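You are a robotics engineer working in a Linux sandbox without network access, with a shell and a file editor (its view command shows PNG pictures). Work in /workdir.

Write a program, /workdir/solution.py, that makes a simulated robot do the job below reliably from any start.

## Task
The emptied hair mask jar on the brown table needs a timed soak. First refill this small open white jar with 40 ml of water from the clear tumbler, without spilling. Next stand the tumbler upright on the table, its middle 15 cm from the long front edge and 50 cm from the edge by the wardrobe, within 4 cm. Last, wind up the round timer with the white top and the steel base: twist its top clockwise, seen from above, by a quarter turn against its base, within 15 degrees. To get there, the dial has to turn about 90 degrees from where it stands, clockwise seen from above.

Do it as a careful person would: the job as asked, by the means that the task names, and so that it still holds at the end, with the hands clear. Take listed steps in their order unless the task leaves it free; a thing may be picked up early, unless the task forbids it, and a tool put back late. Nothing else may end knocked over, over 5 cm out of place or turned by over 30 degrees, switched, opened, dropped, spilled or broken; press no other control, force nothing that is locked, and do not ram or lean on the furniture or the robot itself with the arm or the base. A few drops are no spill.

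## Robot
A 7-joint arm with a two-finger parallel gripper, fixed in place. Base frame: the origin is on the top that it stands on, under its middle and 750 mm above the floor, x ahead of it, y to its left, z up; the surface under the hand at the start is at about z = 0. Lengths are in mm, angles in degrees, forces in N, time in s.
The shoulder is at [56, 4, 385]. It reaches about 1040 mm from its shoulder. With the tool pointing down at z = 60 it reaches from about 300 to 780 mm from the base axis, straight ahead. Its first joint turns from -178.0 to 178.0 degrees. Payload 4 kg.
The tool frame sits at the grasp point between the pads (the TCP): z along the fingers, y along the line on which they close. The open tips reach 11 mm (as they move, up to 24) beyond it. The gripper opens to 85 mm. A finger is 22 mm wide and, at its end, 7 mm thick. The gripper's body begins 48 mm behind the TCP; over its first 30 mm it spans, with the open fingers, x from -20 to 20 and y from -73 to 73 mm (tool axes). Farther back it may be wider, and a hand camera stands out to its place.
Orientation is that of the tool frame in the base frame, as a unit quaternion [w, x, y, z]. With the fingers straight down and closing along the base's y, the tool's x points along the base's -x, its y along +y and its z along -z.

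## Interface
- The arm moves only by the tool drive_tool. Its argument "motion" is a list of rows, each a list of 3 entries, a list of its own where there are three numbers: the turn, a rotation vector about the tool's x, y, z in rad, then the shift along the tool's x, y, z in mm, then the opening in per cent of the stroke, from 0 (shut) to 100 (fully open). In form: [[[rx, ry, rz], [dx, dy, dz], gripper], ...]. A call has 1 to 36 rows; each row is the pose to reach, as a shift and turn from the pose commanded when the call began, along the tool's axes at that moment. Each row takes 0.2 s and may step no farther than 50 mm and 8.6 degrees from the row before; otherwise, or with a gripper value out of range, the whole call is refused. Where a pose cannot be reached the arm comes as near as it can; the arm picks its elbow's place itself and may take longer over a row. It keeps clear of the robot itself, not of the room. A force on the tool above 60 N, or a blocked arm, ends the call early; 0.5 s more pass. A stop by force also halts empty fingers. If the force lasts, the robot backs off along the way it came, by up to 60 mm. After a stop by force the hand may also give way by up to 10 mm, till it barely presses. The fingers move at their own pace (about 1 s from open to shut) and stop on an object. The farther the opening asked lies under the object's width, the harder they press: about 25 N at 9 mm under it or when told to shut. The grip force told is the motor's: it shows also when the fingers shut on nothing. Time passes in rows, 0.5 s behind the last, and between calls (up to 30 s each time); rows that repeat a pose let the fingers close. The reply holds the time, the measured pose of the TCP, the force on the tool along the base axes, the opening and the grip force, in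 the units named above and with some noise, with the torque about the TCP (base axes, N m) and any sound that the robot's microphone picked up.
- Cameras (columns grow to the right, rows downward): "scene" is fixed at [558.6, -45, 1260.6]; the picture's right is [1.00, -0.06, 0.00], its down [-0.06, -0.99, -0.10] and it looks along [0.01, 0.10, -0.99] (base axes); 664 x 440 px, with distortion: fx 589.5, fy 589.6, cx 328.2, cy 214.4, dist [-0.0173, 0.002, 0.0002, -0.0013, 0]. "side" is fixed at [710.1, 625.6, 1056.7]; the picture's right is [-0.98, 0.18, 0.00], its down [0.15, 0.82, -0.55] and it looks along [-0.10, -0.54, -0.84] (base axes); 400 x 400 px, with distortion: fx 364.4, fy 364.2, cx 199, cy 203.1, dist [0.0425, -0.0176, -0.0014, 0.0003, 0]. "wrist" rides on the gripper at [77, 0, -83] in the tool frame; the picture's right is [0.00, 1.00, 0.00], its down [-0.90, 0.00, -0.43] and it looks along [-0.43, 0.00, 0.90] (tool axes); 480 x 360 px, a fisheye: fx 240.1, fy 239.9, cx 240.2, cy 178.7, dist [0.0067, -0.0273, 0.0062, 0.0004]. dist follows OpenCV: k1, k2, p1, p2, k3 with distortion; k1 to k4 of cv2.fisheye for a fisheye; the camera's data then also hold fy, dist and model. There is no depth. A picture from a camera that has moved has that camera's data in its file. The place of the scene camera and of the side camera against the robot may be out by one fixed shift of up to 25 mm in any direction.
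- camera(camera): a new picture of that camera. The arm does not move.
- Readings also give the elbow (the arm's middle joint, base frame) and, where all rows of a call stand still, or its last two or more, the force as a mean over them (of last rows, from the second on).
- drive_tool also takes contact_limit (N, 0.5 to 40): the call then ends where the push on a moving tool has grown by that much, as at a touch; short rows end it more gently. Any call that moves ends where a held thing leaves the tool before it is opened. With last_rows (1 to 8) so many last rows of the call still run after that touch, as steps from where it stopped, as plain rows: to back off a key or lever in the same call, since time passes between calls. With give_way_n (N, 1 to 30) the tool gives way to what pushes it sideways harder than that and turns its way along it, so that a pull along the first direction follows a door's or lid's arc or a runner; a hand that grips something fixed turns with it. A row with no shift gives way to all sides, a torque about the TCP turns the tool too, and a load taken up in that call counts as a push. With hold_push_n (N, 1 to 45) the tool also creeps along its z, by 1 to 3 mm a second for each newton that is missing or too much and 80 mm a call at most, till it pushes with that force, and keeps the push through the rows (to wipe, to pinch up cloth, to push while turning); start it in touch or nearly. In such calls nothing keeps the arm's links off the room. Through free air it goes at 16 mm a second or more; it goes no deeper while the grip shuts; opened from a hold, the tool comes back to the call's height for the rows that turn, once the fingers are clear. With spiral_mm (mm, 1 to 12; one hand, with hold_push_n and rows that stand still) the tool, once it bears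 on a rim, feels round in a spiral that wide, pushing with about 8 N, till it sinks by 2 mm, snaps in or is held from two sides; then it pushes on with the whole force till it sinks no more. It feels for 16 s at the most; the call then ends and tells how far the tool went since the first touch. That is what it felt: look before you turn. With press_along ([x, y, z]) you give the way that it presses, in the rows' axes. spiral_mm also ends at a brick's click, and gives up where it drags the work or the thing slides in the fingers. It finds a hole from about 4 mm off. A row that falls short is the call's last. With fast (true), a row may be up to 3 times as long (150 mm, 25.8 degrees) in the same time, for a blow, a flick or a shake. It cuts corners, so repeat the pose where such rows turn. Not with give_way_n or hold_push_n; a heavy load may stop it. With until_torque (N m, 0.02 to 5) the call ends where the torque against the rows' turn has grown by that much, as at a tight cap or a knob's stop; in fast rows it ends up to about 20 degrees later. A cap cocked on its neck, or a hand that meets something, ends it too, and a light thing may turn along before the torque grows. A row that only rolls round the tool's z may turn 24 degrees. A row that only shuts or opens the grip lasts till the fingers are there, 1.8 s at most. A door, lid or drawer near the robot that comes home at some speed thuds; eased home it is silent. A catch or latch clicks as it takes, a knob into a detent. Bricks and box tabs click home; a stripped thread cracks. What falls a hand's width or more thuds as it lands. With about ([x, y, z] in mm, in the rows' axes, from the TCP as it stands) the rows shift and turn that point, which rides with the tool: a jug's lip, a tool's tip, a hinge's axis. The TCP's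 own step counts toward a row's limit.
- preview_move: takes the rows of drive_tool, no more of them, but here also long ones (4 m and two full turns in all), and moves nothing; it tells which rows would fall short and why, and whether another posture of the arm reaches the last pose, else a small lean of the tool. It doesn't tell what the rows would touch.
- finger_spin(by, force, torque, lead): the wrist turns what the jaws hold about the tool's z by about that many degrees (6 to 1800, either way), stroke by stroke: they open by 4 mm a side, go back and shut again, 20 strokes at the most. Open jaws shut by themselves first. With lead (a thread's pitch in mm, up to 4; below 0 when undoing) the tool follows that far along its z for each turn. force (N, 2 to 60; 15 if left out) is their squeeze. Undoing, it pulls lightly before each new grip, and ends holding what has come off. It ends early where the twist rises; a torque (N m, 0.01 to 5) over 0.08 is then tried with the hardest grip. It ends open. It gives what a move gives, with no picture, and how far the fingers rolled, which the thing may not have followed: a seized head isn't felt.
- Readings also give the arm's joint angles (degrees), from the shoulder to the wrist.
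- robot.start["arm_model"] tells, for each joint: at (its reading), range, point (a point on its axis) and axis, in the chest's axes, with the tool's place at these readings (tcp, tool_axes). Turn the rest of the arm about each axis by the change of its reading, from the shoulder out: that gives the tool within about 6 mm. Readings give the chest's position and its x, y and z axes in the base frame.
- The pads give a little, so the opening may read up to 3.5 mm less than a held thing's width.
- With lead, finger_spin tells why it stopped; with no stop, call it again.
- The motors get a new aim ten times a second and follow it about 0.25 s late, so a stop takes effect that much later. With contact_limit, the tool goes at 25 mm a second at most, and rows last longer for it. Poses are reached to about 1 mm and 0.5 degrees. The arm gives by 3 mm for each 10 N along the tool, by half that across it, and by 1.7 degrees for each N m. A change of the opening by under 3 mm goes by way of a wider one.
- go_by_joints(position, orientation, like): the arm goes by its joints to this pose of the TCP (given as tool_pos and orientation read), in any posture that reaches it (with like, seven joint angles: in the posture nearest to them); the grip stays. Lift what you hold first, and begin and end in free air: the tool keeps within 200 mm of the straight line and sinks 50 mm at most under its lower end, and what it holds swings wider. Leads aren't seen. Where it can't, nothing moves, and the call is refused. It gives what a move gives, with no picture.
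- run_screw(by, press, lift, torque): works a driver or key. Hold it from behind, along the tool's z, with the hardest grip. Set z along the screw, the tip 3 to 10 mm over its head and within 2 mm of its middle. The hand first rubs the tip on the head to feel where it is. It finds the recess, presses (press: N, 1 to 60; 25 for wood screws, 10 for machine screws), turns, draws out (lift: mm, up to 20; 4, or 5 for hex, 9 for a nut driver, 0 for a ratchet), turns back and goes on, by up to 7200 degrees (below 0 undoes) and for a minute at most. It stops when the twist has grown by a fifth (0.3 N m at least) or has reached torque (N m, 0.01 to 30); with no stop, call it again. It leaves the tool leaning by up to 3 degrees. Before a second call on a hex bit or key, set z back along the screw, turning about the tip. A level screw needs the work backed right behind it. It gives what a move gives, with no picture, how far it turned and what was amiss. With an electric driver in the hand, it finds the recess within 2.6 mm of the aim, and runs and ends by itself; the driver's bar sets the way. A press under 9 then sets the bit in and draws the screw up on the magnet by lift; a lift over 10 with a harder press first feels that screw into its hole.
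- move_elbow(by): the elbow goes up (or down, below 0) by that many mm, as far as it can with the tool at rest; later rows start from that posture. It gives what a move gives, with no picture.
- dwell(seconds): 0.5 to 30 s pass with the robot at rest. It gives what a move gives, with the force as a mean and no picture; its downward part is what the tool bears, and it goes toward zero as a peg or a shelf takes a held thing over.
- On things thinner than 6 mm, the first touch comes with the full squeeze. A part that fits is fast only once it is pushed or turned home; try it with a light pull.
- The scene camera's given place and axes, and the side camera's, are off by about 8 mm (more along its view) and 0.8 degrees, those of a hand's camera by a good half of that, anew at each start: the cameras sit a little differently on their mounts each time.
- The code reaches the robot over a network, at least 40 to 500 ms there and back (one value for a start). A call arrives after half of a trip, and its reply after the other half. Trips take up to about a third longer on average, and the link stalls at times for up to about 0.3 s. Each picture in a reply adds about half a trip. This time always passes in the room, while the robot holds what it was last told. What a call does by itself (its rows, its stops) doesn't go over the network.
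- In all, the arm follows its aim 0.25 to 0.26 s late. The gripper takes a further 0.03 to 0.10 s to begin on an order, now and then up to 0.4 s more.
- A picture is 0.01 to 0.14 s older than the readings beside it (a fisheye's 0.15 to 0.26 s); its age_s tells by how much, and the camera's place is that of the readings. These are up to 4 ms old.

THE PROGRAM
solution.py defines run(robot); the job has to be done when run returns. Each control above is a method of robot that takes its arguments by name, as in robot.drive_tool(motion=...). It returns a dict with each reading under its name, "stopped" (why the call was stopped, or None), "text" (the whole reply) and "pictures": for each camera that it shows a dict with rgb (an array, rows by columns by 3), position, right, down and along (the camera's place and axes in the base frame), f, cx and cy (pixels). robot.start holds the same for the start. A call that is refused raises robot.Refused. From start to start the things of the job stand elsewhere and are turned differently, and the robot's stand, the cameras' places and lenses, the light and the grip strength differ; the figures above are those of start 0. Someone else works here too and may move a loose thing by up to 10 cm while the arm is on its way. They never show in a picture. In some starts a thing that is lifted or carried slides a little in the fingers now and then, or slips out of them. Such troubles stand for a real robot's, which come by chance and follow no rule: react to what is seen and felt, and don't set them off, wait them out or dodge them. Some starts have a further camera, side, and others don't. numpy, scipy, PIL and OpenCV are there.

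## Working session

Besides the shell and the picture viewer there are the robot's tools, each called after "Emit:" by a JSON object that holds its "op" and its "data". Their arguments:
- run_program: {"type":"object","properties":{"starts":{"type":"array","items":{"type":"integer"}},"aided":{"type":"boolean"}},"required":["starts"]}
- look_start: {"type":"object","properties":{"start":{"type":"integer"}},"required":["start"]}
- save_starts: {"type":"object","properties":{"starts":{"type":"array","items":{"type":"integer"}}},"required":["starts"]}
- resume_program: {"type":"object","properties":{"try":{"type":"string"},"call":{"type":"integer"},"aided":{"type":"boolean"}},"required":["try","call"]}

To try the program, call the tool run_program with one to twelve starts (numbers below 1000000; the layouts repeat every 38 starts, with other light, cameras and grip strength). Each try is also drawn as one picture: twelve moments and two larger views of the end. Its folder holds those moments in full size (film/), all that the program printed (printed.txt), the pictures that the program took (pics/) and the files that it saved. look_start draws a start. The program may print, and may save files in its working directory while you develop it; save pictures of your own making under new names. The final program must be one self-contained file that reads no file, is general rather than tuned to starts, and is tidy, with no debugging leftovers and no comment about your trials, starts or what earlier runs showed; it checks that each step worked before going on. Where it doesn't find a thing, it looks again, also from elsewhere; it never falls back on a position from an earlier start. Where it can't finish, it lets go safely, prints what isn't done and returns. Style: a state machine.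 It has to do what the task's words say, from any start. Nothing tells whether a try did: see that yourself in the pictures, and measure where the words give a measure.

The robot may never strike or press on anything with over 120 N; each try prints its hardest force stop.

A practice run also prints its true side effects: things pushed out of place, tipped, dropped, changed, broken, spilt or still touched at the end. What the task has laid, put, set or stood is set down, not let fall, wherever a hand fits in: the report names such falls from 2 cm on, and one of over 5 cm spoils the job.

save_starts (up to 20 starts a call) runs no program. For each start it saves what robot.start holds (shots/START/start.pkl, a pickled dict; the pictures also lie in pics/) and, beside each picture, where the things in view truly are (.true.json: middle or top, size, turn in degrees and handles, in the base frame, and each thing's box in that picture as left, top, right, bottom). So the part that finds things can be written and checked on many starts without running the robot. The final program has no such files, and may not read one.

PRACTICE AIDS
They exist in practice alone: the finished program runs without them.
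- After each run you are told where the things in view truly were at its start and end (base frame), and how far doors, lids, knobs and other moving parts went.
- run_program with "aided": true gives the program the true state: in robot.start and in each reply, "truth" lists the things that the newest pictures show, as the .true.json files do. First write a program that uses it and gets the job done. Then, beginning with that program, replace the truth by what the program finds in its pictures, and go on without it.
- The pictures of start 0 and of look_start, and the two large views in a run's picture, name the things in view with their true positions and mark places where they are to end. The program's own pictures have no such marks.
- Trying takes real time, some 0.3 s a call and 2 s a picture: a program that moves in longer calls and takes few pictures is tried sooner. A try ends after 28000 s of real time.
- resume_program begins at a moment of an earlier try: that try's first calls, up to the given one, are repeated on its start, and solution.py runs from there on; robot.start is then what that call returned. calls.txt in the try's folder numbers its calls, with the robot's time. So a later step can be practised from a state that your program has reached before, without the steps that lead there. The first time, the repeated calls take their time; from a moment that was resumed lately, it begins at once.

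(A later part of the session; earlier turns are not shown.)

```bash
cd /workdir; ls; ls dev; wc -l dev/part1.py dev/part2.py; cat dev/part1.py
```

```text
dev
pics
runs
shots
solution.py
start0
a.py
d.py
devwrap.py
e1.py
e2.py
geo.py
jg.py
kin.py
lib.py
mont.py
part1.py
part1_v1.py
part2.py
part2_v1.py
plan.py
sm.py
tf.py
th.py
tq.py
tv.py
variants.py
vis.py
  473 dev/part1.py
  558 dev/part2.py
 1031 total
"""Refill the hair mask jar, stand the tumbler at its place and wind up the timer.

All things are found in pictures of the hand camera by fitting their outlines.
Lengths are in mm, angles in degrees, volumes in ml; the table top is z = 0.
"""
import itertools

import cv2
import numpy as np
from scipy.ndimage import gaussian_filter1d, map_coordinates
from scipy.optimize import least_squares
from scipy.spatial.transform import Rotation

# The job.
DOSE = 40.0
FROM_FRONT_EDGE, FROM_WARDROBE_EDGE = 150.0, 500.0
WIND = 90.0

# The things. A profile lists (height, radius) of circles that span a round body.
RIM_HEIGHT, RIM_RADIUS = 92.5, 38.9
RIM_INNER_EDGE = (38.6, 37.2, 0.0)  # as the hand camera sees it: the glass looks thicker at the sides
BORE_AT_RIM, BORE_TAPER, BORE_FLOOR = 37.8, 0.055, 11.5
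JAR_HEIGHT, JAR_RADIUS, JAR_BORE, JAR_FLOOR = 49.5, 31.0, 30.35, 3.0
JAR_PROFILE = ((6.0, 29.5), (38.0, 31.7), (JAR_HEIGHT, JAR_RADIUS))
DIAL_PROFILE = ((0.0, 31.0), (17.0, 30.8), (22.0, 29.0), (25.0, 25.0))
TIMER_BASE_HEIGHT, TIMER_BASE_RADIUS = 35.0, 30.5
TOWEL_HEIGHT = 60.0

# The hand, in the tool frame: the camera's mount, edges of one half of the open
# gripper as that camera sees them, and balls (x, y, z, radius) that cover the hand.
CAMERA_PLACE = np.array([76.9, 0.0, -83.6])
CAMERA_AXES = np.array([[0.0, 1.0, 0.0], [-0.9026, 0.0, -0.4305], [-0.4305, 0.0, 0.9026]])
GRIPPER_EDGES = np.array([
    [[13.5, -70.1, -56.9], [13.5, -72.9, -42.3]],
    [[13.5, -71.0, -37.4], [13.5, -66.7, -35.7]],
    [[11.0, -63.0, -36.3], [11.0, -58.0, -34.7]],
    [[7.0, -56.1, -22.4], [7.0, -56.8, -3.1]],
    [[11.0, -49.0, 0.6], [11.0, -49.4, 6.8]],
    [[11.0, -48.5, 7.9], [11.0, -42.3, 8.0]],
    [[9.0, -41.4, 7.8], [-9.0, -43.1, 9.9]],
    [[-11.0, -42.9, 6.4], [-11.0, -42.7, -24.2]],
    [[15.0, -29.8, -46.5], [15.0, -21.3, -57.2]],
    [[8.5, -14.5, -48.0], [8.5, -7.6, -48.2]]])
HAND_BALLS = np.array([[0, 48, 0, 14], [0, -48, 0, 14], [0, 48, -18, 14], [0, -48, -18, 14],
                       [0, 55, -37, 21], [0, -55, -37, 21], [0, 50, -62, 22], [0, -50, -62, 22],
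                       [0, 0, -90, 40], [0, 0, -135, 46], [0, 0, -190, 46]], float)
WRIST_BEHIND_TCP, WRIST_REACH = 310.0, 720.0
SHOULDER = np.array([60.0, 0.0, 385.0])
OPEN, SHUT = 100.0, 0.0
UP = np.array([0.0, 0.0, 1.0])


# ------------------------------------------------------------------------- geometry

def turn(axis, degrees):
    return Rotation.from_euler(axis, degrees, degrees=True).as_matrix()


def ahead(heading):
    return turn("z", heading)[:, 0]


def pointing(heading, pitch):
    """Tool axes with the fingers toward `heading`, `pitch` below level, the camera on top."""
    return turn("z", heading) @ turn("y", 90 + pitch) @ turn("z", 180)


def at_height(place, z):
    return np.array([place[0], place[1], z], float)


def apart(a, b):
    return float(np.hypot(a[0] - b[0], a[1] - b[1]))


def spokes(count):
    angles = np.arange(count) * 2 * np.pi / count
    return np.column_stack([np.cos(angles), np.sin(angles), np.zeros(count)])


def grid(*axes):
    return np.stack(np.meshgrid(*axes, indexing="ij"), -1).reshape(-1, len(axes)).astype(float)


def climb(score, start, steps, halvings=5):
    """Pattern search for the nearest peak of `score`, which rates many guesses at once."""
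    best = np.array(start, float)
    pattern = np.array(list(itertools.product(*[(0, -s, s) if s else (0,) for s in steps])), float)
    for _ in range(halvings):
        for _ in range(12):
            values = score(best + pattern)
            winner = int(np.argmax(values))
            best = best + pattern[winner]
            if winner == 0:
                break
        pattern /= 2
    return best, float(values[winner])


def search(score, guesses, steps, seeds=6):
    """The best peak of `score`, climbing from the best few guesses that lie apart."""
    best = (None, -1.0)
    if len(guesses) == 0:
        return best
    values = np.concatenate([score(guesses[i:i + 2000]) for i in range(0, len(guesses), 2000)])
    reach = 4 * np.array(steps, float) + 1e-6
    for _ in range(seeds):
        seed = guesses[np.argmax(values)]
        values[(abs(guesses - seed) <= reach).all(1)] = -np.inf
        best = max(best, climb(score, seed, steps), key=lambda peak: peak[1])
    return best


# ---------------------------------------------------------------------------- water

def bore(height):
    return BORE_AT_RIM - BORE_TAPER * (RIM_HEIGHT - height)


def volume_up_to(level):
    heights = np.linspace(BORE_FLOOR, level, 50)
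    return float(np.mean(np.pi * bore(heights) ** 2) * (level - BORE_FLOOR) / 1000)


def tilt_that_keeps(volume, head):
    """Tilt at which `volume` stands `head` over the tumbler's lip."""
    tilts = np.radians(np.arange(100.0, 5.0, -0.25))[:, None]
    heights = np.linspace(BORE_FLOOR, RIM_HEIGHT, 200)
    shore = BORE_AT_RIM - ((RIM_HEIGHT - heights) * np.cos(tilts) + head) / np.sin(tilts)
    cut = np.clip(shore / bore(heights), -1, 1)
    wet = bore(heights) ** 2 * (np.arccos(cut) - cut * np.sqrt(1 - cut ** 2))
    kept = wet.mean(1) * (RIM_HEIGHT - BORE_FLOOR) / 1000
    return float(np.interp(volume, kept, np.degrees(tilts[:, 0])))


# --------------------------------------------------------------------------- seeing

class View:
    """A picture of the hand camera; `shift` corrects the camera's place in the tool frame."""

    def __init__(self, picture, shift=(0.0, 0.0, 0.0)):
        self.picture = picture
        self.axes = np.array([picture["right"], picture["down"], picture["along"]], float)
        self.tool_axes = self.axes.T @ CAMERA_AXES
        self.tool = np.array(picture["position"], float) - self.tool_axes @ CAMERA_PLACE
        self.eye = self.from_tool(CAMERA_PLACE + shift)
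        rgb = cv2.GaussianBlur(np.asarray(picture["rgb"], np.float32), (0, 0), 0.7)
        self.red, self.green, self.blue = np.log(rgb + 12).transpose(2, 0, 1).copy()
        self.white = np.log(rgb.min(2) + 12)
        self.bright = np.log(rgb.max(2) + 12)
        self.brown = self.red - self.blue
        self.ruddy = self.red - self.green

    def from_tool(self, points):
        return self.tool + points @ self.tool_axes.T

    def pixels(self, points):
        lens = self.picture
        local = (points - self.eye) @ self.axes.T
        aside = np.hypot(local[..., 0], local[..., 1]) + 1e-9
        angle = np.arctan2(aside, local[..., 2])
        bent = angle * np.polyval([*lens["dist"][3::-1], 1.0], np.minimum(angle, 1.3) ** 2) / aside
        return np.stack([lens["f"] * bent * local[..., 0] + lens["cx"],
                         lens["fy"] * bent * local[..., 1] + lens["cy"]], -1)

    def shows(self, pixels):
        """Which pixels lie in the lens's circle and clear of the open gripper."""
        u, v = pixels[..., 0] - self.picture["cx"], pixels[..., 1] - self.picture["cy"]
        free = (v < 22) | ((abs(u) < 70) & (v < 130))
        return free & (np.hypot(u, v) < 250) & (abs(u) < 234) & (v > -174)

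    @staticmethod
    def sample(image, pixels):
        return map_coordinates(image, [pixels[..., 1], pixels[..., 0]], order=1, mode="nearest")

    def loop(self, points):
        """Pixels of closed curves and their outward normals in the picture."""
        pixels = self.pixels(points)
        along = np.roll(pixels, -1, -2) - np.roll(pixels, 1, -2)
        normals = np.stack([along[..., 1], -along[..., 0]], -1)
        normals /= np.linalg.norm(normals, axis=-1, keepdims=True) + 1e-9
        outward = (pixels - pixels.mean(-2, keepdims=True)) * normals
        return pixels, normals * np.sign(outward.sum((-1, -2), keepdims=True))

    def step(self, image, pixels, offsets):
        """By how much `image` rises across the pixels, in the direction of the offsets."""
        return self.sample(image, pixels + offsets) - self.sample(image, pixels - offsets)

    def edge(self, image, pixels, normals, scale):
        """Like `step`, from -1 to 1, with a sharp peak on the edge and a wide foot."""
        return sum(np.tanh(self.step(image, pixels, w * normals) / scale) for w in (1.0, 3.0)) / 2


def find_camera_shift(picture):
    """How far the camera sits off its given place, from the outline of the open gripper."""
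    view = View(picture)
    edges = np.concatenate([GRIPPER_EDGES, GRIPPER_EDGES[:, ::-1] * [1, -1, 1]])
    points = np.linspace(edges[:, 0], edges[:, 1], 5, axis=1)
    along = np.diff(view.pixels(view.from_tool(edges)), axis=1)
    normals = along[..., ::-1] * [1, -1] / np.linalg.norm(along, axis=-1, keepdims=True)

    def score(shifts):
        pixels = view.pixels(view.from_tool(points - shifts[:, None, None]))
        return view.edge(view.bright, pixels, normals, 0.8).mean((1, 2))

    span = np.arange(-12, 12.1, 1.5)
    shift, quality = search(score, grid(span, span, span), (1, 1, 1), seeds=3)
    return shift if quality > 0.35 else None


def find_edge(view, near, outward, stretch, offsets, slants):
    """The table edge that faces `outward`, as a point on it and its true outward heading.

    It is sought at `offsets` beyond `near`, over the `stretch` to the left of it.
    """
    def score(lines):
        facing = np.radians(outward + lines[:, 1])
        out = np.column_stack([np.cos(facing), np.sin(facing), 0 * facing])[:, None]
        points = near + lines[:, :1, None] * out + stretch[:, None] * np.cross(UP, out)
        pixels = view.pixels(points)
        normals = view.pixels(points + out) - pixels
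        normals /= np.linalg.norm(normals, axis=-1, keepdims=True)
        greyer = (view.edge(view.ruddy, pixels, -normals, 0.1)
                  + np.tanh(view.step(view.white, pixels, 8 * normals) / 0.4)) / 2
        seen = view.shows(pixels)
        return (greyer * seen).sum(1) / np.maximum(seen.sum(1), len(stretch) / 2)

    (offset, slant), quality = search(score, grid(offsets, slants), (2, 0.5 * (len(slants) > 1)), 3)
    if quality < 0.35:
        return None
    return near + offset * ahead(outward + slant), outward + slant


def places_in_view(view, height, spacing, near=None, reach=140.0):
    """Places at `height` that the picture shows: in the arm's working area, or around `near`."""
    low, high = ((250, -260), (920, 320)) if near is None else (near[:2] - reach, near[:2] + reach)
    places = grid(np.arange(low[0], high[0], spacing), np.arange(low[1], high[1], spacing), [height])
    return places[view.shows(view.pixels(places))]


def rim_score(view, points):
    """How well closed curves follow a thin line that differs from both its sides, above all a dark one."""
    pixels, normals = view.loop(points)
    width = np.clip(620 / np.linalg.norm(points - view.eye, axis=-1, keepdims=True), 3, 9) * normals

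    def sides(image):
        middle = (view.sample(image, pixels + width / 4) + view.sample(image, pixels - width / 4)) / 2
        return np.array([view.sample(image, pixels + width), view.sample(image, pixels - width)]) - middle

    red, brown = sides(view.red), sides(view.brown)
    lines = np.sqrt([np.maximum(red.prod(0) + 2 * brown.prod(0), 0), np.maximum(red, 0).prod(0)])
    return (lines / (lines + 0.15)).mean((0, -1))


def water_score(view, points):
    """How well closed curves follow the shore of the grey water, seen against the brown table."""
    pixels, normals = view.loop(points)
    return view.edge(view.brown, pixels, normals, 0.12).mean(-1)


def find_tumbler(view, near=None):
    """Where the tumbler stands upright: a thin rim that shows the table, with grey water below."""
    around = spokes(48)

    def score(rims):
        def ring(image, radius, below=0.0, percentile=50):
            pixels = view.pixels(rims[:, None] + radius * around[::3] - below * UP)
            return np.percentile(view.sample(image, pixels), percentile, axis=1)

        opaque = np.maximum(abs(ring(view.white, 30) - ring(view.white, 48)) - 0.2, 0)
        grey = np.clip(ring(view.ruddy, 62, RIM_HEIGHT, 70) - ring(view.ruddy, 18, 70, 70), -0.06, 0.12)
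        return rim_score(view, rims[:, None] + RIM_RADIUS * around) + grey - opaque / 5

    rim, quality = search(score, places_in_view(view, RIM_HEIGHT, 2.5, near), (1.5, 1.5, 0))
    return at_height(rim, 0) if quality > 0.37 else None


def outline_score(view, feet, profile):
    """How well white round bodies that stand at `feet` fit the picture by their outline."""
    around = spokes(40)
    circles = np.array([radius * around + height * UP for height, radius in profile])
    points = feet[:, None, None] + circles
    rays = points - view.eye
    outmost = np.argmax((rays * around).sum(-1) / np.maximum(-rays[..., 2], 1), axis=1)
    outline = np.take_along_axis(points, outmost[:, None, :, None], 1)[:, 0]
    pixels, normals = view.loop(outline)
    return view.edge(view.white, pixels, -normals, 0.6).mean(-1)


def hollowness(view, tops):
    """0 for a closed white top, 1 for a mouth that is shaded inside its rim."""
    inner = np.concatenate([radius * spokes(12) for radius in (7, 14, 21)])
    shade = view.sample(view.white, view.pixels(tops[:, None] + inner))
    rim = view.sample(view.white, view.pixels(tops[:, None] + 28 * spokes(24)))
    return np.clip((np.percentile(rim, 75, axis=1) - np.percentile(shade, 20, axis=1)) / 0.2, 0, 1)


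def white_places(view, foot_heights, profile):
    """Feet of round bodies whose tops would be whiter than what is around them."""
    top = profile[-1][0]
    tops = np.concatenate([places_in_view(view, z + top, 3.0) for z in foot_heights])
    rings = [view.sample(view.white, view.pixels(tops[:, None] + r * spokes(8))) for r in (25, 46)]
    return tops[(rings[0] - rings[1]).mean(1) > 0.15] - top * UP


def find_jar(view):
    """Where the open white jar stands."""
    def score(feet):
        closed = 1 - hollowness(view, feet + JAR_HEIGHT * UP)
        return outline_score(view, feet, JAR_PROFILE) - 0.45 * closed

    foot, quality = search(score, white_places(view, [0.0], JAR_PROFILE), (1.5, 1.5, 0))
    return foot if quality > 0.5 else None


def find_jar_mouth(view, near):
    """Where the jar stands, from close by: its bright rim shows even against the light."""
    around = spokes(48)

    def score(tops):
        inside, rim, outside = (view.sample(view.white, view.pixels(tops[:, None] + radius * around))
                                for radius in JAR_RADIUS + np.array([-3.4, -0.8, 1.8]))
        return (np.tanh((rim - inside) / 0.25) + np.tanh((rim - outside) / 0.25)).mean(1) / 2

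    top, quality = search(score, places_in_view(view, JAR_HEIGHT, 1.5, near), (1, 1, 0), seeds=3)
    if quality < 0.42:
        return None
    light, far = np.exp(view.white), around @ (top - view.eye) > -0.4 * apart(top, view.eye)

    def sharpness(tops):
        pixels, normals = view.loop(tops[:, None] + JAR_RADIUS * around)
        return view.step(light, pixels, -0.7 * normals)[:, far].mean(1)

    span = np.arange(-2, 2.1, 0.5)
    return at_height(search(sharpness, top + grid(span, span, [0]), (0.3, 0.3, 0), seeds=1)[0], 0)


def water_in_jar(view, jar):
    """The volume in the jar, by the line on its far wall below which it looks blue-green."""
    far = spokes(120)[spokes(120) @ (jar - view.eye) > 0.5 * apart(jar, view.eye)]
    heights = np.arange(JAR_HEIGHT - 8, JAR_FLOOR - 5, -0.1)
    wall = view.pixels(jar + JAR_BORE * far + heights[:, None, None] * UP)
    tint = gaussian_filter1d(view.sample(view.ruddy, wall).mean(1), 5)
    dry, wet = np.median(tint[:50]), tint.min()
    if dry - wet < 0.035:
        return 0.0
    level = heights[np.argmax(tint < (dry + wet) / 2)]
    return float(np.pi * JAR_BORE ** 2 * max(level - JAR_FLOOR, 0) / 1000)


def find_dial(view, jar):
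    """The middle of the lower edge of the timer's white top, on the table or on the towel."""
    heights = TIMER_BASE_HEIGHT + np.arange(0.0, TOWEL_HEIGHT + 11, 14)
    feet = white_places(view, heights, DIAL_PROFILE)
    feet = feet[np.linalg.norm(view.pixels(feet) - view.pixels(jar + 25 * UP), axis=1) > 25]
    foot, quality = search(lambda f: outline_score(view, f, DIAL_PROFILE), feet, (1.5, 1.5, 1.5))
    return foot if quality > 0.68 else None


def refine_dial(views, dial):
    """The dial's place by close pictures from different sides."""
    def score(feet):
        fits = [outline_score(view, feet, DIAL_PROFILE) for view in views]
        return (np.mean(fits, axis=0) + np.min(fits, axis=0)) / 2

    span = np.arange(-24, 24.1, 3)
    foot, quality = search(score, dial + grid(span, span, span), (1.5, 1.5, 1.5), seeds=3)
    return foot if quality > 0.45 else None


def unroll(view, image, middle, radius, heights):
    """The side of a cylinder, a column for each degree of heading, and which face the camera."""
    points = middle + radius * spokes(360) + np.asarray(heights)[:, None, None] * UP
    to_eye = (view.eye - points[0]) * [1, 1, 0]
    facing = (to_eye * spokes(360)).sum(1) > 0.35 * np.linalg.norm(to_eye, axis=1)
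    return view.sample(image, view.pixels(points)), facing


def details(band, size):
    return band - gaussian_filter1d(band, size, axis=-1, mode="wrap")


def find_pointer(view, dial):
    """Heading of the red pointer on the timer's base."""
    band, facing = unroll(view, view.ruddy, dial, TIMER_BASE_RADIUS, np.arange(-11, -2))
    redness = gaussian_filter1d(band.mean(0), 1.5, mode="wrap")
    mark = (redness - np.maximum(np.roll(redness, 9), np.roll(redness, -9))) * facing
    return float(np.argmax(mark)) if mark.max() > 0.08 else None


def find_scale_turn(before, dial_before, after, dial_after, expected):
    """How far the dial's printed scale went clockwise between two pictures."""
    bands = []
    for view, dial in ((before, dial_before), (after, dial_after)):
        band, facing = unroll(view, view.white, dial, DIAL_PROFILE[0][1], np.arange(4, 16))
        bands.append(details(band, 8) * facing)
    turns = np.arange(int(expected) - 40, int(expected) + 12)
    match = [(np.roll(bands[0], -t, axis=1) * bands[1]).sum() for t in turns]
    quality = max(match) / (np.linalg.norm(bands[0]) * np.linalg.norm(bands[1]) + 1e-9)
    return float(turns[np.argmax(match)]) if quality > 0.4 else None


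def find_towel(view):
    """Points on top of the blue towel."""
    places = places_in_view(view, TOWEL_HEIGHT - 15, 12.0)
    blue = view.sample(view.brown, view.pixels(places)) < -0.5
    return places[blue] + 15 * UP


class Hold:
    """How the tumbler sits in the hand: its rim's middle and its axes (ahead, left, up)."""

    def __init__(self, rim, axes, outline=None):
        self.rim, self.axes, self.outline = rim, axes, outline

    def tool_for_lip(self, lip, heading, tilt):
        """Tool pose that tips the tumbler toward `heading` with its lip at `lip`."""
        tipped = turn("z", heading) @ turn("y", tilt)
        axes = tipped @ self.axes.T
        return lip - RIM_RADIUS * tipped[:, 0] - axes @ self.rim, axes

    def tool_for_foot(self, foot, heading):
        return self.tool_for_lip(foot + RIM_HEIGHT * UP + RIM_RADIUS * ahead(heading), heading, 0)

    def balls(self):
        """Balls in the tool frame that cover hand and tumbler."""
        middles = np.concatenate([(bore(z) - 10) * spokes(10) + (z - RIM_HEIGHT) * UP
                                  for z in (10, 35, 60, 82)])
        tumbler = np.column_stack([self.rim + middles @ self.axes.T, np.full(len(middles), 12.0)])
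        return np.concatenate([HAND_BALLS, tumbler])

    def close_to(self, other):
        tipped = np.degrees(Rotation.from_matrix(self.axes.T @ other.axes).magnitude())
        return tipped < 8 and np.linalg.norm(self.rim - other.rim) < 11

    def seen_in(self, view):
        """The hold as the picture shows it: this one unless the rim has moved; None without a rim."""
        def tipped(poses):
            return self.axes @ turn("y", poses[:, 3:])

        def rims(poses, shape):
            return view.from_tool(poses[:, None, :3] + shape @ tipped(poses).transpose(0, 2, 1))

        def inner_edge(pose):
            return view.loop(rims(pose[None], spokes(120) * RIM_INNER_EDGE)[0])

        span = np.arange(-24, 25, 2)
        guesses = grid(span, (-1, 1), span, np.arange(-20, 21, 4)) + [*self.rim, 0]
        pose, quality = search(lambda poses: rim_score(view, rims(poses, RIM_RADIUS * spokes(72))),
                               guesses, (1, 1, 1, 2), seeds=3)
        if quality < 0.3:
            return None
        matt = cv2.morphologyEx(view.red, cv2.MORPH_OPEN, np.ones((3, 3)))
        for reach in (8, 4, 2.5):
            pixels, normals = inner_edge(pose)
            across = np.arange(-reach, reach + 0.1, 0.25)
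            darkening = view.step(matt, pixels + across[:, None, None] * normals, -normals)
            pixels = pixels + across[darkening.argmax(0), None] * normals
            pose = least_squares(lambda p: ((inner_edge(p)[0] - pixels) * normals).sum(1), pose,
                                 loss="cauchy", f_scale=reach / 5).x
        outline, normals = inner_edge(pose)
        if self.outline is not None and np.median(abs(((outline - self.outline) * normals).sum(1))) < 1.5:
            return self
        return Hold(pose[:3], tipped(pose[None])[0], outline)

    def water_in(self, view):
        """The volume of water in the upright tumbler, by its shore."""
        def score(levels):
            shores = bore(levels[:, None]) * spokes(72) + (levels[:, None] - RIM_HEIGHT) * UP
            return water_score(view, view.from_tool(self.rim + shores @ self.axes.T))

        (level,), quality = search(score, grid(np.arange(BORE_FLOOR + 3, 80, 0.5)), (0.5,), seeds=1)
        return volume_up_to(level) if quality > 0.2 else 0.0
```

```bash
cd /workdir; cat dev/part2.py
```

```text
# --------------------------------------------------------------------------- moving

class Setback(Exception):
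    """A step didn't work out."""


class Arm:
    """Moves by poses in the base frame, and keeps the latest readings."""

    def __init__(self, robot):
        self.robot = robot
        self.reading = robot.start
        self.grip = OPEN

    @property
    def place(self):
        return np.array(self.reading["tool_pos"], float)

    @property
    def axes(self):
        return Rotation.from_quat(np.roll(self.reading["orientation"], -1)).as_matrix()

    @property
    def heading(self):
        left = -self.axes[:, 1]
        return float(np.degrees(np.arctan2(-left[0], left[1])))

    def grips(self, least, most):
        return self.grip == SHUT and least < self.reading["gripper_width"] < most

    def drive(self, rows, **options):
        """Runs rows of (turn, shift); tells why they were stopped, or None."""
        motion = [[list(map(float, spin)), list(map(float, shift)), self.grip] for spin, shift in rows]
        self.reading = self.robot.drive_tool(motion=motion, **options)
        return self.reading["stopped"]

    def follow(self, poses, may_stop=False, **options):
        place, axes = self.place, self.axes
        stopped = self.drive([(Rotation.from_matrix(axes.T @ a).as_rotvec(), axes.T @ (p - place))
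                              for p, a in poses], **options)
        if stopped and not may_stop:
            raise Setback(f"a move was stopped: {stopped}")
        if not stopped and np.linalg.norm(self.place - poses[-1][0]) > 12:
            raise Setback("the arm fell short of a pose")
        return bool(stopped)

    def move(self, place, axes=None, speed=220.0, spin=40.0, **options):
        """A straight move that starts and ends gently, at these top speeds per second."""
        begin, first = self.place, self.axes
        twist = Rotation.from_matrix(first.T @ (first if axes is None else axes)).as_rotvec()
        seconds = 1.5 * max(np.linalg.norm(place - begin) / speed,
                            np.degrees(np.linalg.norm(twist)) / spin)
        time = np.linspace(0, 1, int(np.clip(np.ceil(seconds / 0.2), 2, 36)) + 1)[1:]
        return self.follow([(begin + k * (place - begin), first @ Rotation.from_rotvec(k * twist).as_matrix())
                            for k in time ** 2 * (3 - 2 * time)], **options)

    def rise_to(self, z):
        if self.place[2] < z - 5:
            self.move(at_height(self.place, z))

    def unfold(self, place, axes):
        """Goes to a pose in the posture with the elbow up and the wrist in mid-range."""
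        self.reading = self.robot.go_by_joints(
            position=place.tolist(), like=[0, 25, 0, 95, 0, 60, 0],
            orientation=np.roll(Rotation.from_matrix(axes).as_quat(), 1).tolist())
        if self.reading["stopped"]:
            raise Setback(f"a move was stopped: {self.reading['stopped']}")

        self.grip = opening
        self.drive([(np.zeros(3), np.zeros(3))] * 3)

    def weigh(self, seconds):
        """The weight that the hand bears, in N."""
        self.reading = self.robot.dwell(seconds=seconds)
        return -self.reading.get("mean force", self.reading["ft_force"])[2]


# ------------------------------------------------------------------------- planning

GRASP_PITCH, GRASP_HEIGHT, GRASP_SHORT, GRASP_RUN_UP = 20.0, 48.0, 4.0, 65.0
PLANNED_HOLD = Hold(pointing(0, GRASP_PITCH).T @ [GRASP_SHORT, 0, RIM_HEIGHT - GRASP_HEIGHT],
                    pointing(0, GRASP_PITCH).T)
HOVER = 95.0  # from the grasp up to where the hand passes over all things
ROOM = 15.0  # kept around the hand and under the carried tumbler
LIP_PAST_MIDDLE, WALL_OVER_JAR = 3.0, 9.0
GAUGING_TILT = 40.0
POUR_SPEED, POUR_ROWS, RETURN_SPEED = 20.0, 6, 40.0
DRY_HEAD, POUR_HEAD = -5.0, 3.3  # the water's height over the lip before and after a portion
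PORTION_DOUBT = 13.0
PRESS, RUN_DOWN = 8.0, 3.0  # N on the timer's top; degrees that it loses by play and by ticking

HOME = (np.array([520.0, 0.0, 290.0]), pointing(0, 90))
OVERVIEWS = [(np.array([590.0, -140.0, 290.0]), pointing(85, 62)),
             (np.array([520.0, -90.0, 300.0]), pointing(65, 60)),
             (np.array([590.0, 0.0, 310.0]), pointing(90, 70)),
             (np.array([540.0, 0.0, 330.0]), pointing(0, 72))]
WARDROBE_VIEWS = [(np.array([340.0, 330.0, 400.0]), pointing(130, 65)),
                  (np.array([330.0, 430.0, 420.0]), pointing(150, 65))]


def pouring_pose(hold, jar, heading, tilt):
    """Tool pose with the lip as low over the jar as the tumbler's wall and foot allow."""
    wall = np.radians(tilt) + BORE_TAPER
    foot_drop = max(RIM_HEIGHT * np.cos(wall), 0.0)
    drop_at_jar = np.clip((JAR_RADIUS + LIP_PAST_MIDDLE) / np.tan(wall), 0, foot_drop)
    height = max(JAR_HEIGHT + WALL_OVER_JAR + drop_at_jar, foot_drop + ROOM + 5)
    return hold.tool_for_lip(at_height(jar + LIP_PAST_MIDDLE * ahead(heading), height), heading, tilt)


def gauging_pose(hold, jar, heading, tilt):
    """The pouring pose, drawn back until the camera looks over the lip into the jar."""
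    place, axes = pouring_pose(hold, jar, heading, tilt)
    eye, sight = place + axes @ CAMERA_PLACE, axes[:, 2]
    return place + jar - at_height(eye + sight * (JAR_HEIGHT - eye[2]) / sight[2], 0), axes


def run_up(pose, heading):
    return pose[0] - GRASP_RUN_UP * ahead(heading), pose[1]


def wrist(pose):
    return pose[0] - WRIST_BEHIND_TCP * pose[1][:, 2]


def pose_over_dial(dial, height):
    """Tool pose to begin the twist from: fingers down, leaning only if the arm's reach asks for it."""
    for pitch in (90, 80, 70, 60):
        poses = [(dial + height * UP, pointing(heading, pitch)) for heading in (WIND / 2, -WIND / 2)]
        if max(apart(wrist(pose), SHOULDER) for pose in poses) < WRIST_REACH:
            break
    return poses[0]


def pose_beside_dial(dial):
    return at_height(dial - 75 * ahead(60), max(dial[2] + 50, RIM_HEIGHT + 30)), pointing(60, 28)


def clearance(poses, balls, tops):
    """Least gap between balls that ride on the tool and things that stand up to `tops`."""
    middles = np.concatenate([place + balls[:, :3] @ axes.T for place, axes in poses])
    gaps = middles[:, None] - tops
    gaps[..., 2] = np.maximum(gaps[..., 2], 0)
    return float((np.linalg.norm(gaps, axis=-1).min(1) - np.tile(balls[:, 3], len(poses))).min())


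def best_heading(side, cost):
    """(cost, heading) of the best heading to the robot's left (side 1) or right (side -1)."""
    return min((cost(heading), heading) for heading in side * np.arange(35.0, 131.0, 5))


# -------------------------------------------------------------------------- the job

REFILL, STAND, WIND_UP = "refill the jar", "stand the tumbler at its place", "wind up the timer"


class Job:
    """A state machine: each state is a method that returns the next state, or None at the end."""

    MOST_SETBACKS, MOST_PORTIONS = 12, 9

    def __init__(self, robot):
        self.robot = robot
        self.arm = Arm(robot)
        self.to_do = [REFILL, STAND, WIND_UP]
        self.setbacks = 0
        self.camera_shift = None
        self.front_edge = self.goal = None
        self.tumbler = self.jar = self.dial = self.towel = None
        self.side = 1
        self.hold = self.hold_at_grasp = self.hold_at_portion = None
        self.all_water = self.in_tumbler = self.in_jar = 0.0
        self.portions = 0
        self.timer_views = None
        self.wound = self.twisted = 0.0

    def run(self):
        state = self.measure_table
        while state:
            try:
                state = state()
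            except (Setback, self.robot.Refused) as trouble:
                print(f"{state.__name__}: {trouble}")
                self.setbacks += 1
                state = self.recover if self.setbacks < self.MOST_SETBACKS else self.give_up
        print(f"The jar holds {self.in_jar:.0f} ml; the timer is wound by {self.wound:.0f} degrees.")
        if self.in_jar > DOSE + 8:
            self.to_do.append("keep to the dose")
        print("Not done: " + "; ".join(self.to_do) if self.to_do else "The job is done.")

    # Looking.

    def picture(self):
        self.arm.weigh(0.5)  # pictures lag behind the arm
        return self.robot.camera(camera="wrist")["pictures"]["wrist"]

    def look(self):
        return View(self.picture(), self.camera_shift)

    def spot_things(self, view, found):
        """Adds what the picture shows to `found`; tells whether all three things are known."""
        for name, finder in (("tumbler", find_tumbler), ("jar", find_jar)):
            if found.get(name) is None:
                found[name] = finder(view)
        if found.get("timer") is None and found["jar"] is not None:
            found["timer"], self.towel = find_dial(view, found["jar"]), find_towel(view)
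        if any(found.get(name) is None for name in ("tumbler", "jar", "timer")):
            return False
        self.tumbler, self.jar, self.dial = found["tumbler"], found["jar"], found["timer"]
        return True

    def things_stayed(self):
        """Looks at the standing tumbler, and at the jar if it shows; tells whether both stayed put."""
        view = self.look()
        tumbler, jar = find_tumbler(view, self.tumbler), find_jar(view)
        if tumbler is None:
            raise Setback("the tumbler isn't where it was")
        stayed, self.tumbler = apart(tumbler, self.tumbler) < 12, tumbler
        if jar is not None and 15 < apart(jar, self.jar) < 130:
            stayed, self.jar = False, jar
        return stayed

    def check_hold(self):
        """Looks how the tumbler sits in the hand now; returns the picture."""
        view = self.look()
        seen = self.hold.seen_in(view) if self.arm.grips(60, 83) else None
        if seen is None:
            raise Setback("the tumbler isn't in the hand as it should be")
        self.hold = seen
        return view

    def look_at_timer(self, poses):
        views = []
        for pose in poses:
            self.arm.move(*pose)
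            views.append(self.look())
        dial = refine_dial(views, self.dial)
        if dial is None:
            raise Setback("the timer isn't where it was")
        self.dial = dial
        return views

    # Planning.

    def obstacles(self, jar=True):
        tops = [self.towel, self.dial + DIAL_PROFILE[-1][0] * UP + 32 * spokes(16)]
        if jar:
            tops += [self.jar + JAR_HEIGHT * UP + radius * spokes(24) for radius in (12, 32)]
        return np.concatenate(tops)

    def depth(self, place):
        """How far a place lies behind the table's front edge."""
        return (self.front_edge[0] - place) @ ahead(self.front_edge[1])

    def awkwardness(self, poses, balls, tops):
        """Grows as the poses crowd other things, fold or stretch the arm, or reach far over the table."""
        reach = max(abs(np.linalg.norm(wrist(pose) - SHOULDER) - 510) for pose in poses)
        depth = max(self.depth(wrist(pose)) for pose in poses)
        return (reach / 100 + max(reach - 180, 0) / 5 + max(depth - 520, 0) / 15
                + max(ROOM - clearance(poses, balls, tops), 0) / 3)

    def standing_cost(self, foot, heading):
        pose = PLANNED_HOLD.tool_for_foot(foot, heading)
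        halfway = (pose[0] + run_up(pose, heading)[0]) / 2, pose[1]
        return self.awkwardness([pose, halfway, run_up(pose, heading)], HAND_BALLS, self.obstacles())

    def pouring_cost(self, heading):
        foot = self.beside_jar(heading)
        poses = [PLANNED_HOLD.tool_for_foot(foot + ROOM * UP, heading)]
        poses += [pouring_pose(PLANNED_HOLD, self.jar, heading, tilt) for tilt in (45, 80)]
        overhang = max(RIM_RADIUS - self.depth(foot), 0)
        return self.awkwardness(poses, PLANNED_HOLD.balls(), self.obstacles(jar=False)) + overhang / 20

    def beside_jar(self, heading):
        """The spot over which the tumbler is upright before and after pouring."""
        return self.jar - 92 * ahead(heading)

    def free_spot(self, near, reach):
        """The nearest spot on the table within `reach` that leaves room around the tumbler."""
        tops = self.obstacles()
        spots = [near + step * way for step in np.arange(0, reach + 1, 8) for way in spokes(12)]
        room = [min(np.linalg.norm((tops - spot)[:, :2], axis=1).min(), self.depth(spot)) for spot in spots]
        if max(room) < RIM_RADIUS:
            raise Setback("there is no room for the tumbler")
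        return spots[int(np.argmax(np.minimum(room, RIM_RADIUS + 12)))]

    def route(self, spot, heading):
        """Legs (foot, heading) that take the tumbler low around other things, or else over them."""
        def gap(legs):
            steps = [(a[0] + k * (b[0] - a[0]), a[1] + k * (b[1] - a[1]))
                     for a, b in zip(legs, legs[1:]) for k in np.linspace(0, 1, 12)]
            return clearance([self.hold.tool_for_foot(*step) for step in steps], balls, tops)

        balls, tops = self.hold.balls(), self.obstacles()
        begin, end = (self.tumbler + ROOM * UP, self.arm.heading), (spot + ROOM * UP, heading)
        bends = [(begin[0] + end[0]) / 2 + step * way for step in (30, 60, 90, 130, 170) for way in spokes(12)]
        bends.sort(key=lambda bend: apart(bend, self.tumbler) + apart(bend, spot))
        routes = [[end]]
        routes += [[(bend, (begin[1] + heading) / 2), end] for bend in bends if self.depth(bend) > RIM_RADIUS]
        routes += [[(begin[0] + z * UP, begin[1]), (end[0] + z * UP, heading), end] for z in (50, 120)]
        enough = min(8, gap([begin, begin]) - 1, gap([end, end]) - 1)
        return next((legs for legs in routes if gap([begin, *legs]) > enough), routes[-1])

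    def next_step(self):
        if STAND not in self.to_do and apart(self.tumbler, self.goal) > 34:
            self.to_do.insert(0, STAND)
            raise Setback("the tumbler no longer stands at its place")
        if STAND in self.to_do:
            return self.reach_for_tumbler
        return self.sight_timer if self.to_do else None

    # Moving.

    def go_high(self, place, axes):
        """Moves the empty hand above the things; it changes sides with the fingers down."""
        self.arm.rise_to(GRASP_HEIGHT + HOVER)
        if self.arm.axes[1, 2] * axes[1, 2] < -0.05:
            self.arm.move(*HOME)
        self.arm.move(place, axes)

    def right_tumbler(self, may_stop=False):
        """Holds the tumbler upright, just over the spot where it was last upright."""
        pose = self.hold.tool_for_foot(self.tumbler + ROOM * UP, self.arm.heading)
        return self.arm.move(*pose, speed=60, spin=25, contact_limit=6, may_stop=may_stop)

    def carry(self, spot, heading):
        """Takes the upright tumbler to just over `spot`."""
        try:
            for leg in self.route(spot, heading):
                self.arm.move(*self.hold.tool_for_foot(*leg), speed=80, spin=25, contact_limit=6)
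        finally:
            self.tumbler = at_height(self.arm.place + self.arm.axes @ self.hold.rim, 0)

    def set_down(self):
        """Lowers the upright tumbler until it touches the table; tells whether it did."""
        self.right_tumbler(may_stop=True)
        return self.arm.move(self.arm.place - (ROOM + 10) * UP, speed=12, contact_limit=4, may_stop=True)

    def let_go(self):
        self.hold = None
        self.arm.set_grip(OPEN)
        self.arm.move(*run_up((self.arm.place + 3 * UP, self.arm.axes), self.arm.heading), speed=70)
        self.arm.move(self.arm.place + HOVER * UP)

    # States.

    def measure_table(self):
        """Finds the two edges of the table and from them the tumbler's goal."""
        self.arm.rise_to(280)
        self.arm.unfold(*WARDROBE_VIEWS[self.setbacks % len(WARDROBE_VIEWS)])
        wardrobe_picture = self.picture()
        self.arm.unfold(*OVERVIEWS[self.setbacks % len(OVERVIEWS)])
        picture = self.picture()
        self.camera_shift = find_camera_shift(picture)
        if self.camera_shift is None:
            raise Setback("the hand camera doesn't show the gripper")
        view = View(picture, self.camera_shift)
        self.front_edge = find_edge(view, np.array([560.0, 0, 0]), -90, np.linspace(-350, 450, 60),
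                                    np.arange(20, 320, 3), np.arange(-10, 10.1, 0.5))
        if self.front_edge is None:
            raise Setback("the table's front edge wasn't found")
        point, facing = self.front_edge
        edge = find_edge(View(wardrobe_picture, self.camera_shift), point - FROM_FRONT_EDGE * ahead(facing),
                         facing - 90, np.linspace(-650, -230, 50), np.arange(580, 900, 3), [0.0])
        if edge is None:
            raise Setback("the table's edge by the wardrobe wasn't found")
        self.goal = edge[0] - FROM_WARDROBE_EDGE * ahead(edge[1])
        return self.next_step() if self.spot_things(view, {}) else self.find_things

    def find_things(self):
        """Looks over the table for tumbler, jar and timer; after a setback, from another place first."""
        found = {}
        for attempt in range(self.setbacks, self.setbacks + len(OVERVIEWS)):
            self.go_high(*OVERVIEWS[attempt % len(OVERVIEWS)])
            if self.spot_things(self.look(), found):
                return self.next_step()
        raise Setback("not found: " + ", ".join(name for name in found if found[name] is None))

    def reach_for_tumbler(self):
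        """Chooses the side to work from and brings the open hand down in front of the tumbler."""
        def cost(side):
            return (best_heading(side, lambda h: self.standing_cost(self.tumbler, h))[0]
                    + best_heading(side, self.pouring_cost)[0] * (REFILL in self.to_do)
                    + best_heading(side, lambda h: self.standing_cost(self.goal, h))[0])

        for _ in range(4):
            self.side = min((1, -1), key=cost)
            heading = best_heading(self.side, lambda h: self.standing_cost(self.tumbler, h))[1]
            place, axes = run_up(PLANNED_HOLD.tool_for_foot(self.tumbler, heading), heading)
            self.go_high(place + HOVER * UP, axes)
            if self.things_stayed():
                self.arm.move(*run_up(PLANNED_HOLD.tool_for_foot(self.tumbler, heading), heading),
                              contact_limit=5)
                if self.things_stayed():
                    return self.grasp_tumbler
        raise Setback("the things don't stay in one place")

    def grasp_tumbler(self):
        """Closes the hand around the tumbler, reads its water level and lifts it."""
        heading = self.arm.heading
        pose = PLANNED_HOLD.tool_for_foot(self.tumbler, heading)
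        self.arm.move(*run_up(pose, heading), speed=30)
        self.arm.move(*pose, contact_limit=5)
        self.arm.set_grip(SHUT)
        view = self.look()
        upright = view.tool_axes.T @ turn("z", heading)
        seen = Hold(PLANNED_HOLD.rim, upright).seen_in(view) if self.arm.grips(68, 82) else None
        if seen is None or not seen.close_to(PLANNED_HOLD):
            self.let_go()
            raise Setback("the hand didn't close squarely around the tumbler")
        self.hold = self.hold_at_grasp = Hold(seen.rim, upright, seen.outline)
        if REFILL in self.to_do and self.portions == 0:
            self.all_water = self.in_tumbler = self.hold.water_in(view)
            if self.all_water < DOSE:
                raise Setback("the tumbler doesn't show enough water")
        self.arm.move(self.arm.place + ROOM * UP, speed=30)
        if self.arm.weigh(1.0) < 1.5:
            raise Setback("the tumbler didn't come up with the hand")
        return self.carry_to_jar if REFILL in self.to_do else self.place_tumbler

    def carry_to_jar(self):
        """Takes the upright tumbler to the side of the jar that is best to pour from."""
        heading = best_heading(self.side, self.pouring_cost)[1]
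        self.carry(self.beside_jar(heading), heading)
        self.check_hold()
        return self.gauge_jar

    def gauge_jar(self):
        """Tips the tumbler short of pouring and looks over its lip at the jar and the water in it."""
        tilt = min(GAUGING_TILT, tilt_that_keeps(self.all_water, 2 * DRY_HEAD))
        self.arm.move(*gauging_pose(self.hold, self.jar, self.arm.heading, tilt), speed=50, spin=25)
        view = self.check_hold()
        seen = find_jar_mouth(view, self.jar)
        if seen is None:
            raise Setback("the jar isn't where it was")
        moved, self.jar = apart(seen, self.jar), seen
        if moved > 12:
            self.right_tumbler()
            return self.carry_to_jar
        self.in_jar = water_in_jar(view, self.jar)
        if self.in_jar > DOSE - 2.5:
            self.to_do.remove(REFILL)
            self.right_tumbler()
            return self.place_tumbler
        if not self.hold.close_to(self.hold_at_grasp):
            raise Setback("the tumbler has slid too far in the fingers")
        return self.pour if self.portions < self.MOST_PORTIONS else self.give_up

    def pour(self):
        """Pours one portion and tips back briskly, since a trickle would run down the glass.

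        The first portion with a hold stays short of the dose. The next goes on from the same
        tilt, so errors in the hold and in the tumbler's content drop out.
        """
        hold, heading = self.hold, self.arm.heading
        first = tilt_that_keeps(self.all_water - self.in_jar, DRY_HEAD)
        self.arm.move(*pouring_pose(hold, self.jar, heading, first), speed=40, spin=15)
        seen = find_jar_mouth(self.check_hold(), self.jar)
        if self.hold is not hold:
            return self.gauge_jar
        portion = DOSE - self.in_jar
        if hold is not self.hold_at_portion:
            self.in_tumbler, portion = self.all_water - self.in_jar, max(portion - PORTION_DOUBT, 0)
        self.in_tumbler -= portion
        self.hold_at_portion = hold
        self.portions += 1
        last = tilt_that_keeps(self.in_tumbler, POUR_HEAD)
        down, up = (int(np.ceil((last - first) / (0.2 * speed))) for speed in (POUR_SPEED, RETURN_SPEED))
        tilts = [*np.linspace(first, last, down + 1)[1:], *[last] * POUR_ROWS,
                 *np.linspace(last, first, up + 1)[1:]]
        self.arm.follow([pouring_pose(hold, self.jar, heading, tilt) for tilt in tilts])
        self.arm.weigh(1.0)  # the last drops fall into the jar
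        return self.gauge_jar

    def place_tumbler(self):
        """Stands the tumbler at its goal and looks whether it is there."""
        spot = self.free_spot(self.goal, 24)
        self.carry(spot, best_heading(self.side, lambda h: self.standing_cost(spot, h))[1])
        self.check_hold()
        if not self.set_down():
            raise Setback("the tumbler didn't touch the table")
        self.let_go()
        self.things_stayed()
        if apart(self.tumbler, self.goal) > 30:
            raise Setback("the tumbler stands off its place")
        self.to_do.remove(STAND)
        return self.find_things

    def sight_timer(self):
        """Looks at the timer closely, from its side and from above."""
        self.go_high(*pose_beside_dial(self.dial))
        self.timer_views = self.look_at_timer([pose_beside_dial(self.dial), pose_over_dial(self.dial, 55)])
        return self.wind_timer

    def wind_timer(self):
        """Twists the timer's top while pressing it down, so that friction holds its base."""
        self.arm.move(*pose_over_dial(self.dial, 48), speed=60)
        self.arm.move(*pose_over_dial(self.dial, 22), contact_limit=5)
        self.arm.set_grip(SHUT)
        if not self.arm.grips(55, 66):
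            raise Setback("the hand didn't close around the timer's top")
        heading, down = self.arm.heading, -self.arm.axes[2]
        shares = np.clip(np.arange(-7, 23) / 20, 0, 1)
        twist = np.radians(WIND + RUN_DOWN - self.wound) * down
        self.arm.drive([(share * twist, np.zeros(3)) for share in shares],
                       hold_push_n=PRESS, press_along=down.tolist())
        self.twisted = heading - self.arm.heading
        self.wound += self.twisted
        self.arm.set_grip(OPEN)
        self.arm.move(at_height(self.arm.place, self.dial[2] + 55), speed=60)
        return self.check_timer

    def check_timer(self):
        """Reads how far the scale on the top went against the pointer on the base."""
        dial_before, (side_before, top_before) = self.dial, self.timer_views
        top, side = self.look_at_timer([(self.arm.place, self.arm.axes), pose_beside_dial(self.dial)])
        scale_turn = find_scale_turn(top_before, dial_before, top, self.dial, self.twisted)
        if scale_turn is not None:
            self.wound += scale_turn - self.twisted
        pointers = find_pointer(side_before, dial_before), find_pointer(side, self.dial)
        if None not in pointers:
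            self.wound -= (pointers[0] - pointers[1] + 180) % 360 - 180
        if abs(self.wound - WIND) > 8:
            raise Setback("the timer isn't at a quarter turn")
        self.to_do.remove(WIND_UP)
        return self.find_things

    def recover(self):
        """Empties the hand safely and starts over from what the table shows."""
        if self.hold is not None and self.arm.grips(60, 83):
            self.hold = self.hold.seen_in(self.look()) or self.hold
            self.right_tumbler(may_stop=True)
            self.carry(self.free_spot(self.tumbler, 160), self.arm.heading)
            self.set_down()
        self.release()
        return self.measure_table if self.goal is None else self.find_things

    def release(self):
        if self.hold is not None:
            self.let_go()
        elif self.arm.grip == SHUT:
            self.arm.set_grip(OPEN)
        self.arm.rise_to(200)

    def give_up(self):
        """Lets go of whatever is held, as gently as it still can."""
        for way_out in (self.recover, self.release):
            try:
                way_out()
                return
            except (Setback, self.robot.Refused) as trouble:
                print(f"give_up: {trouble}")


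def run(robot):
    Job(robot).run()
```

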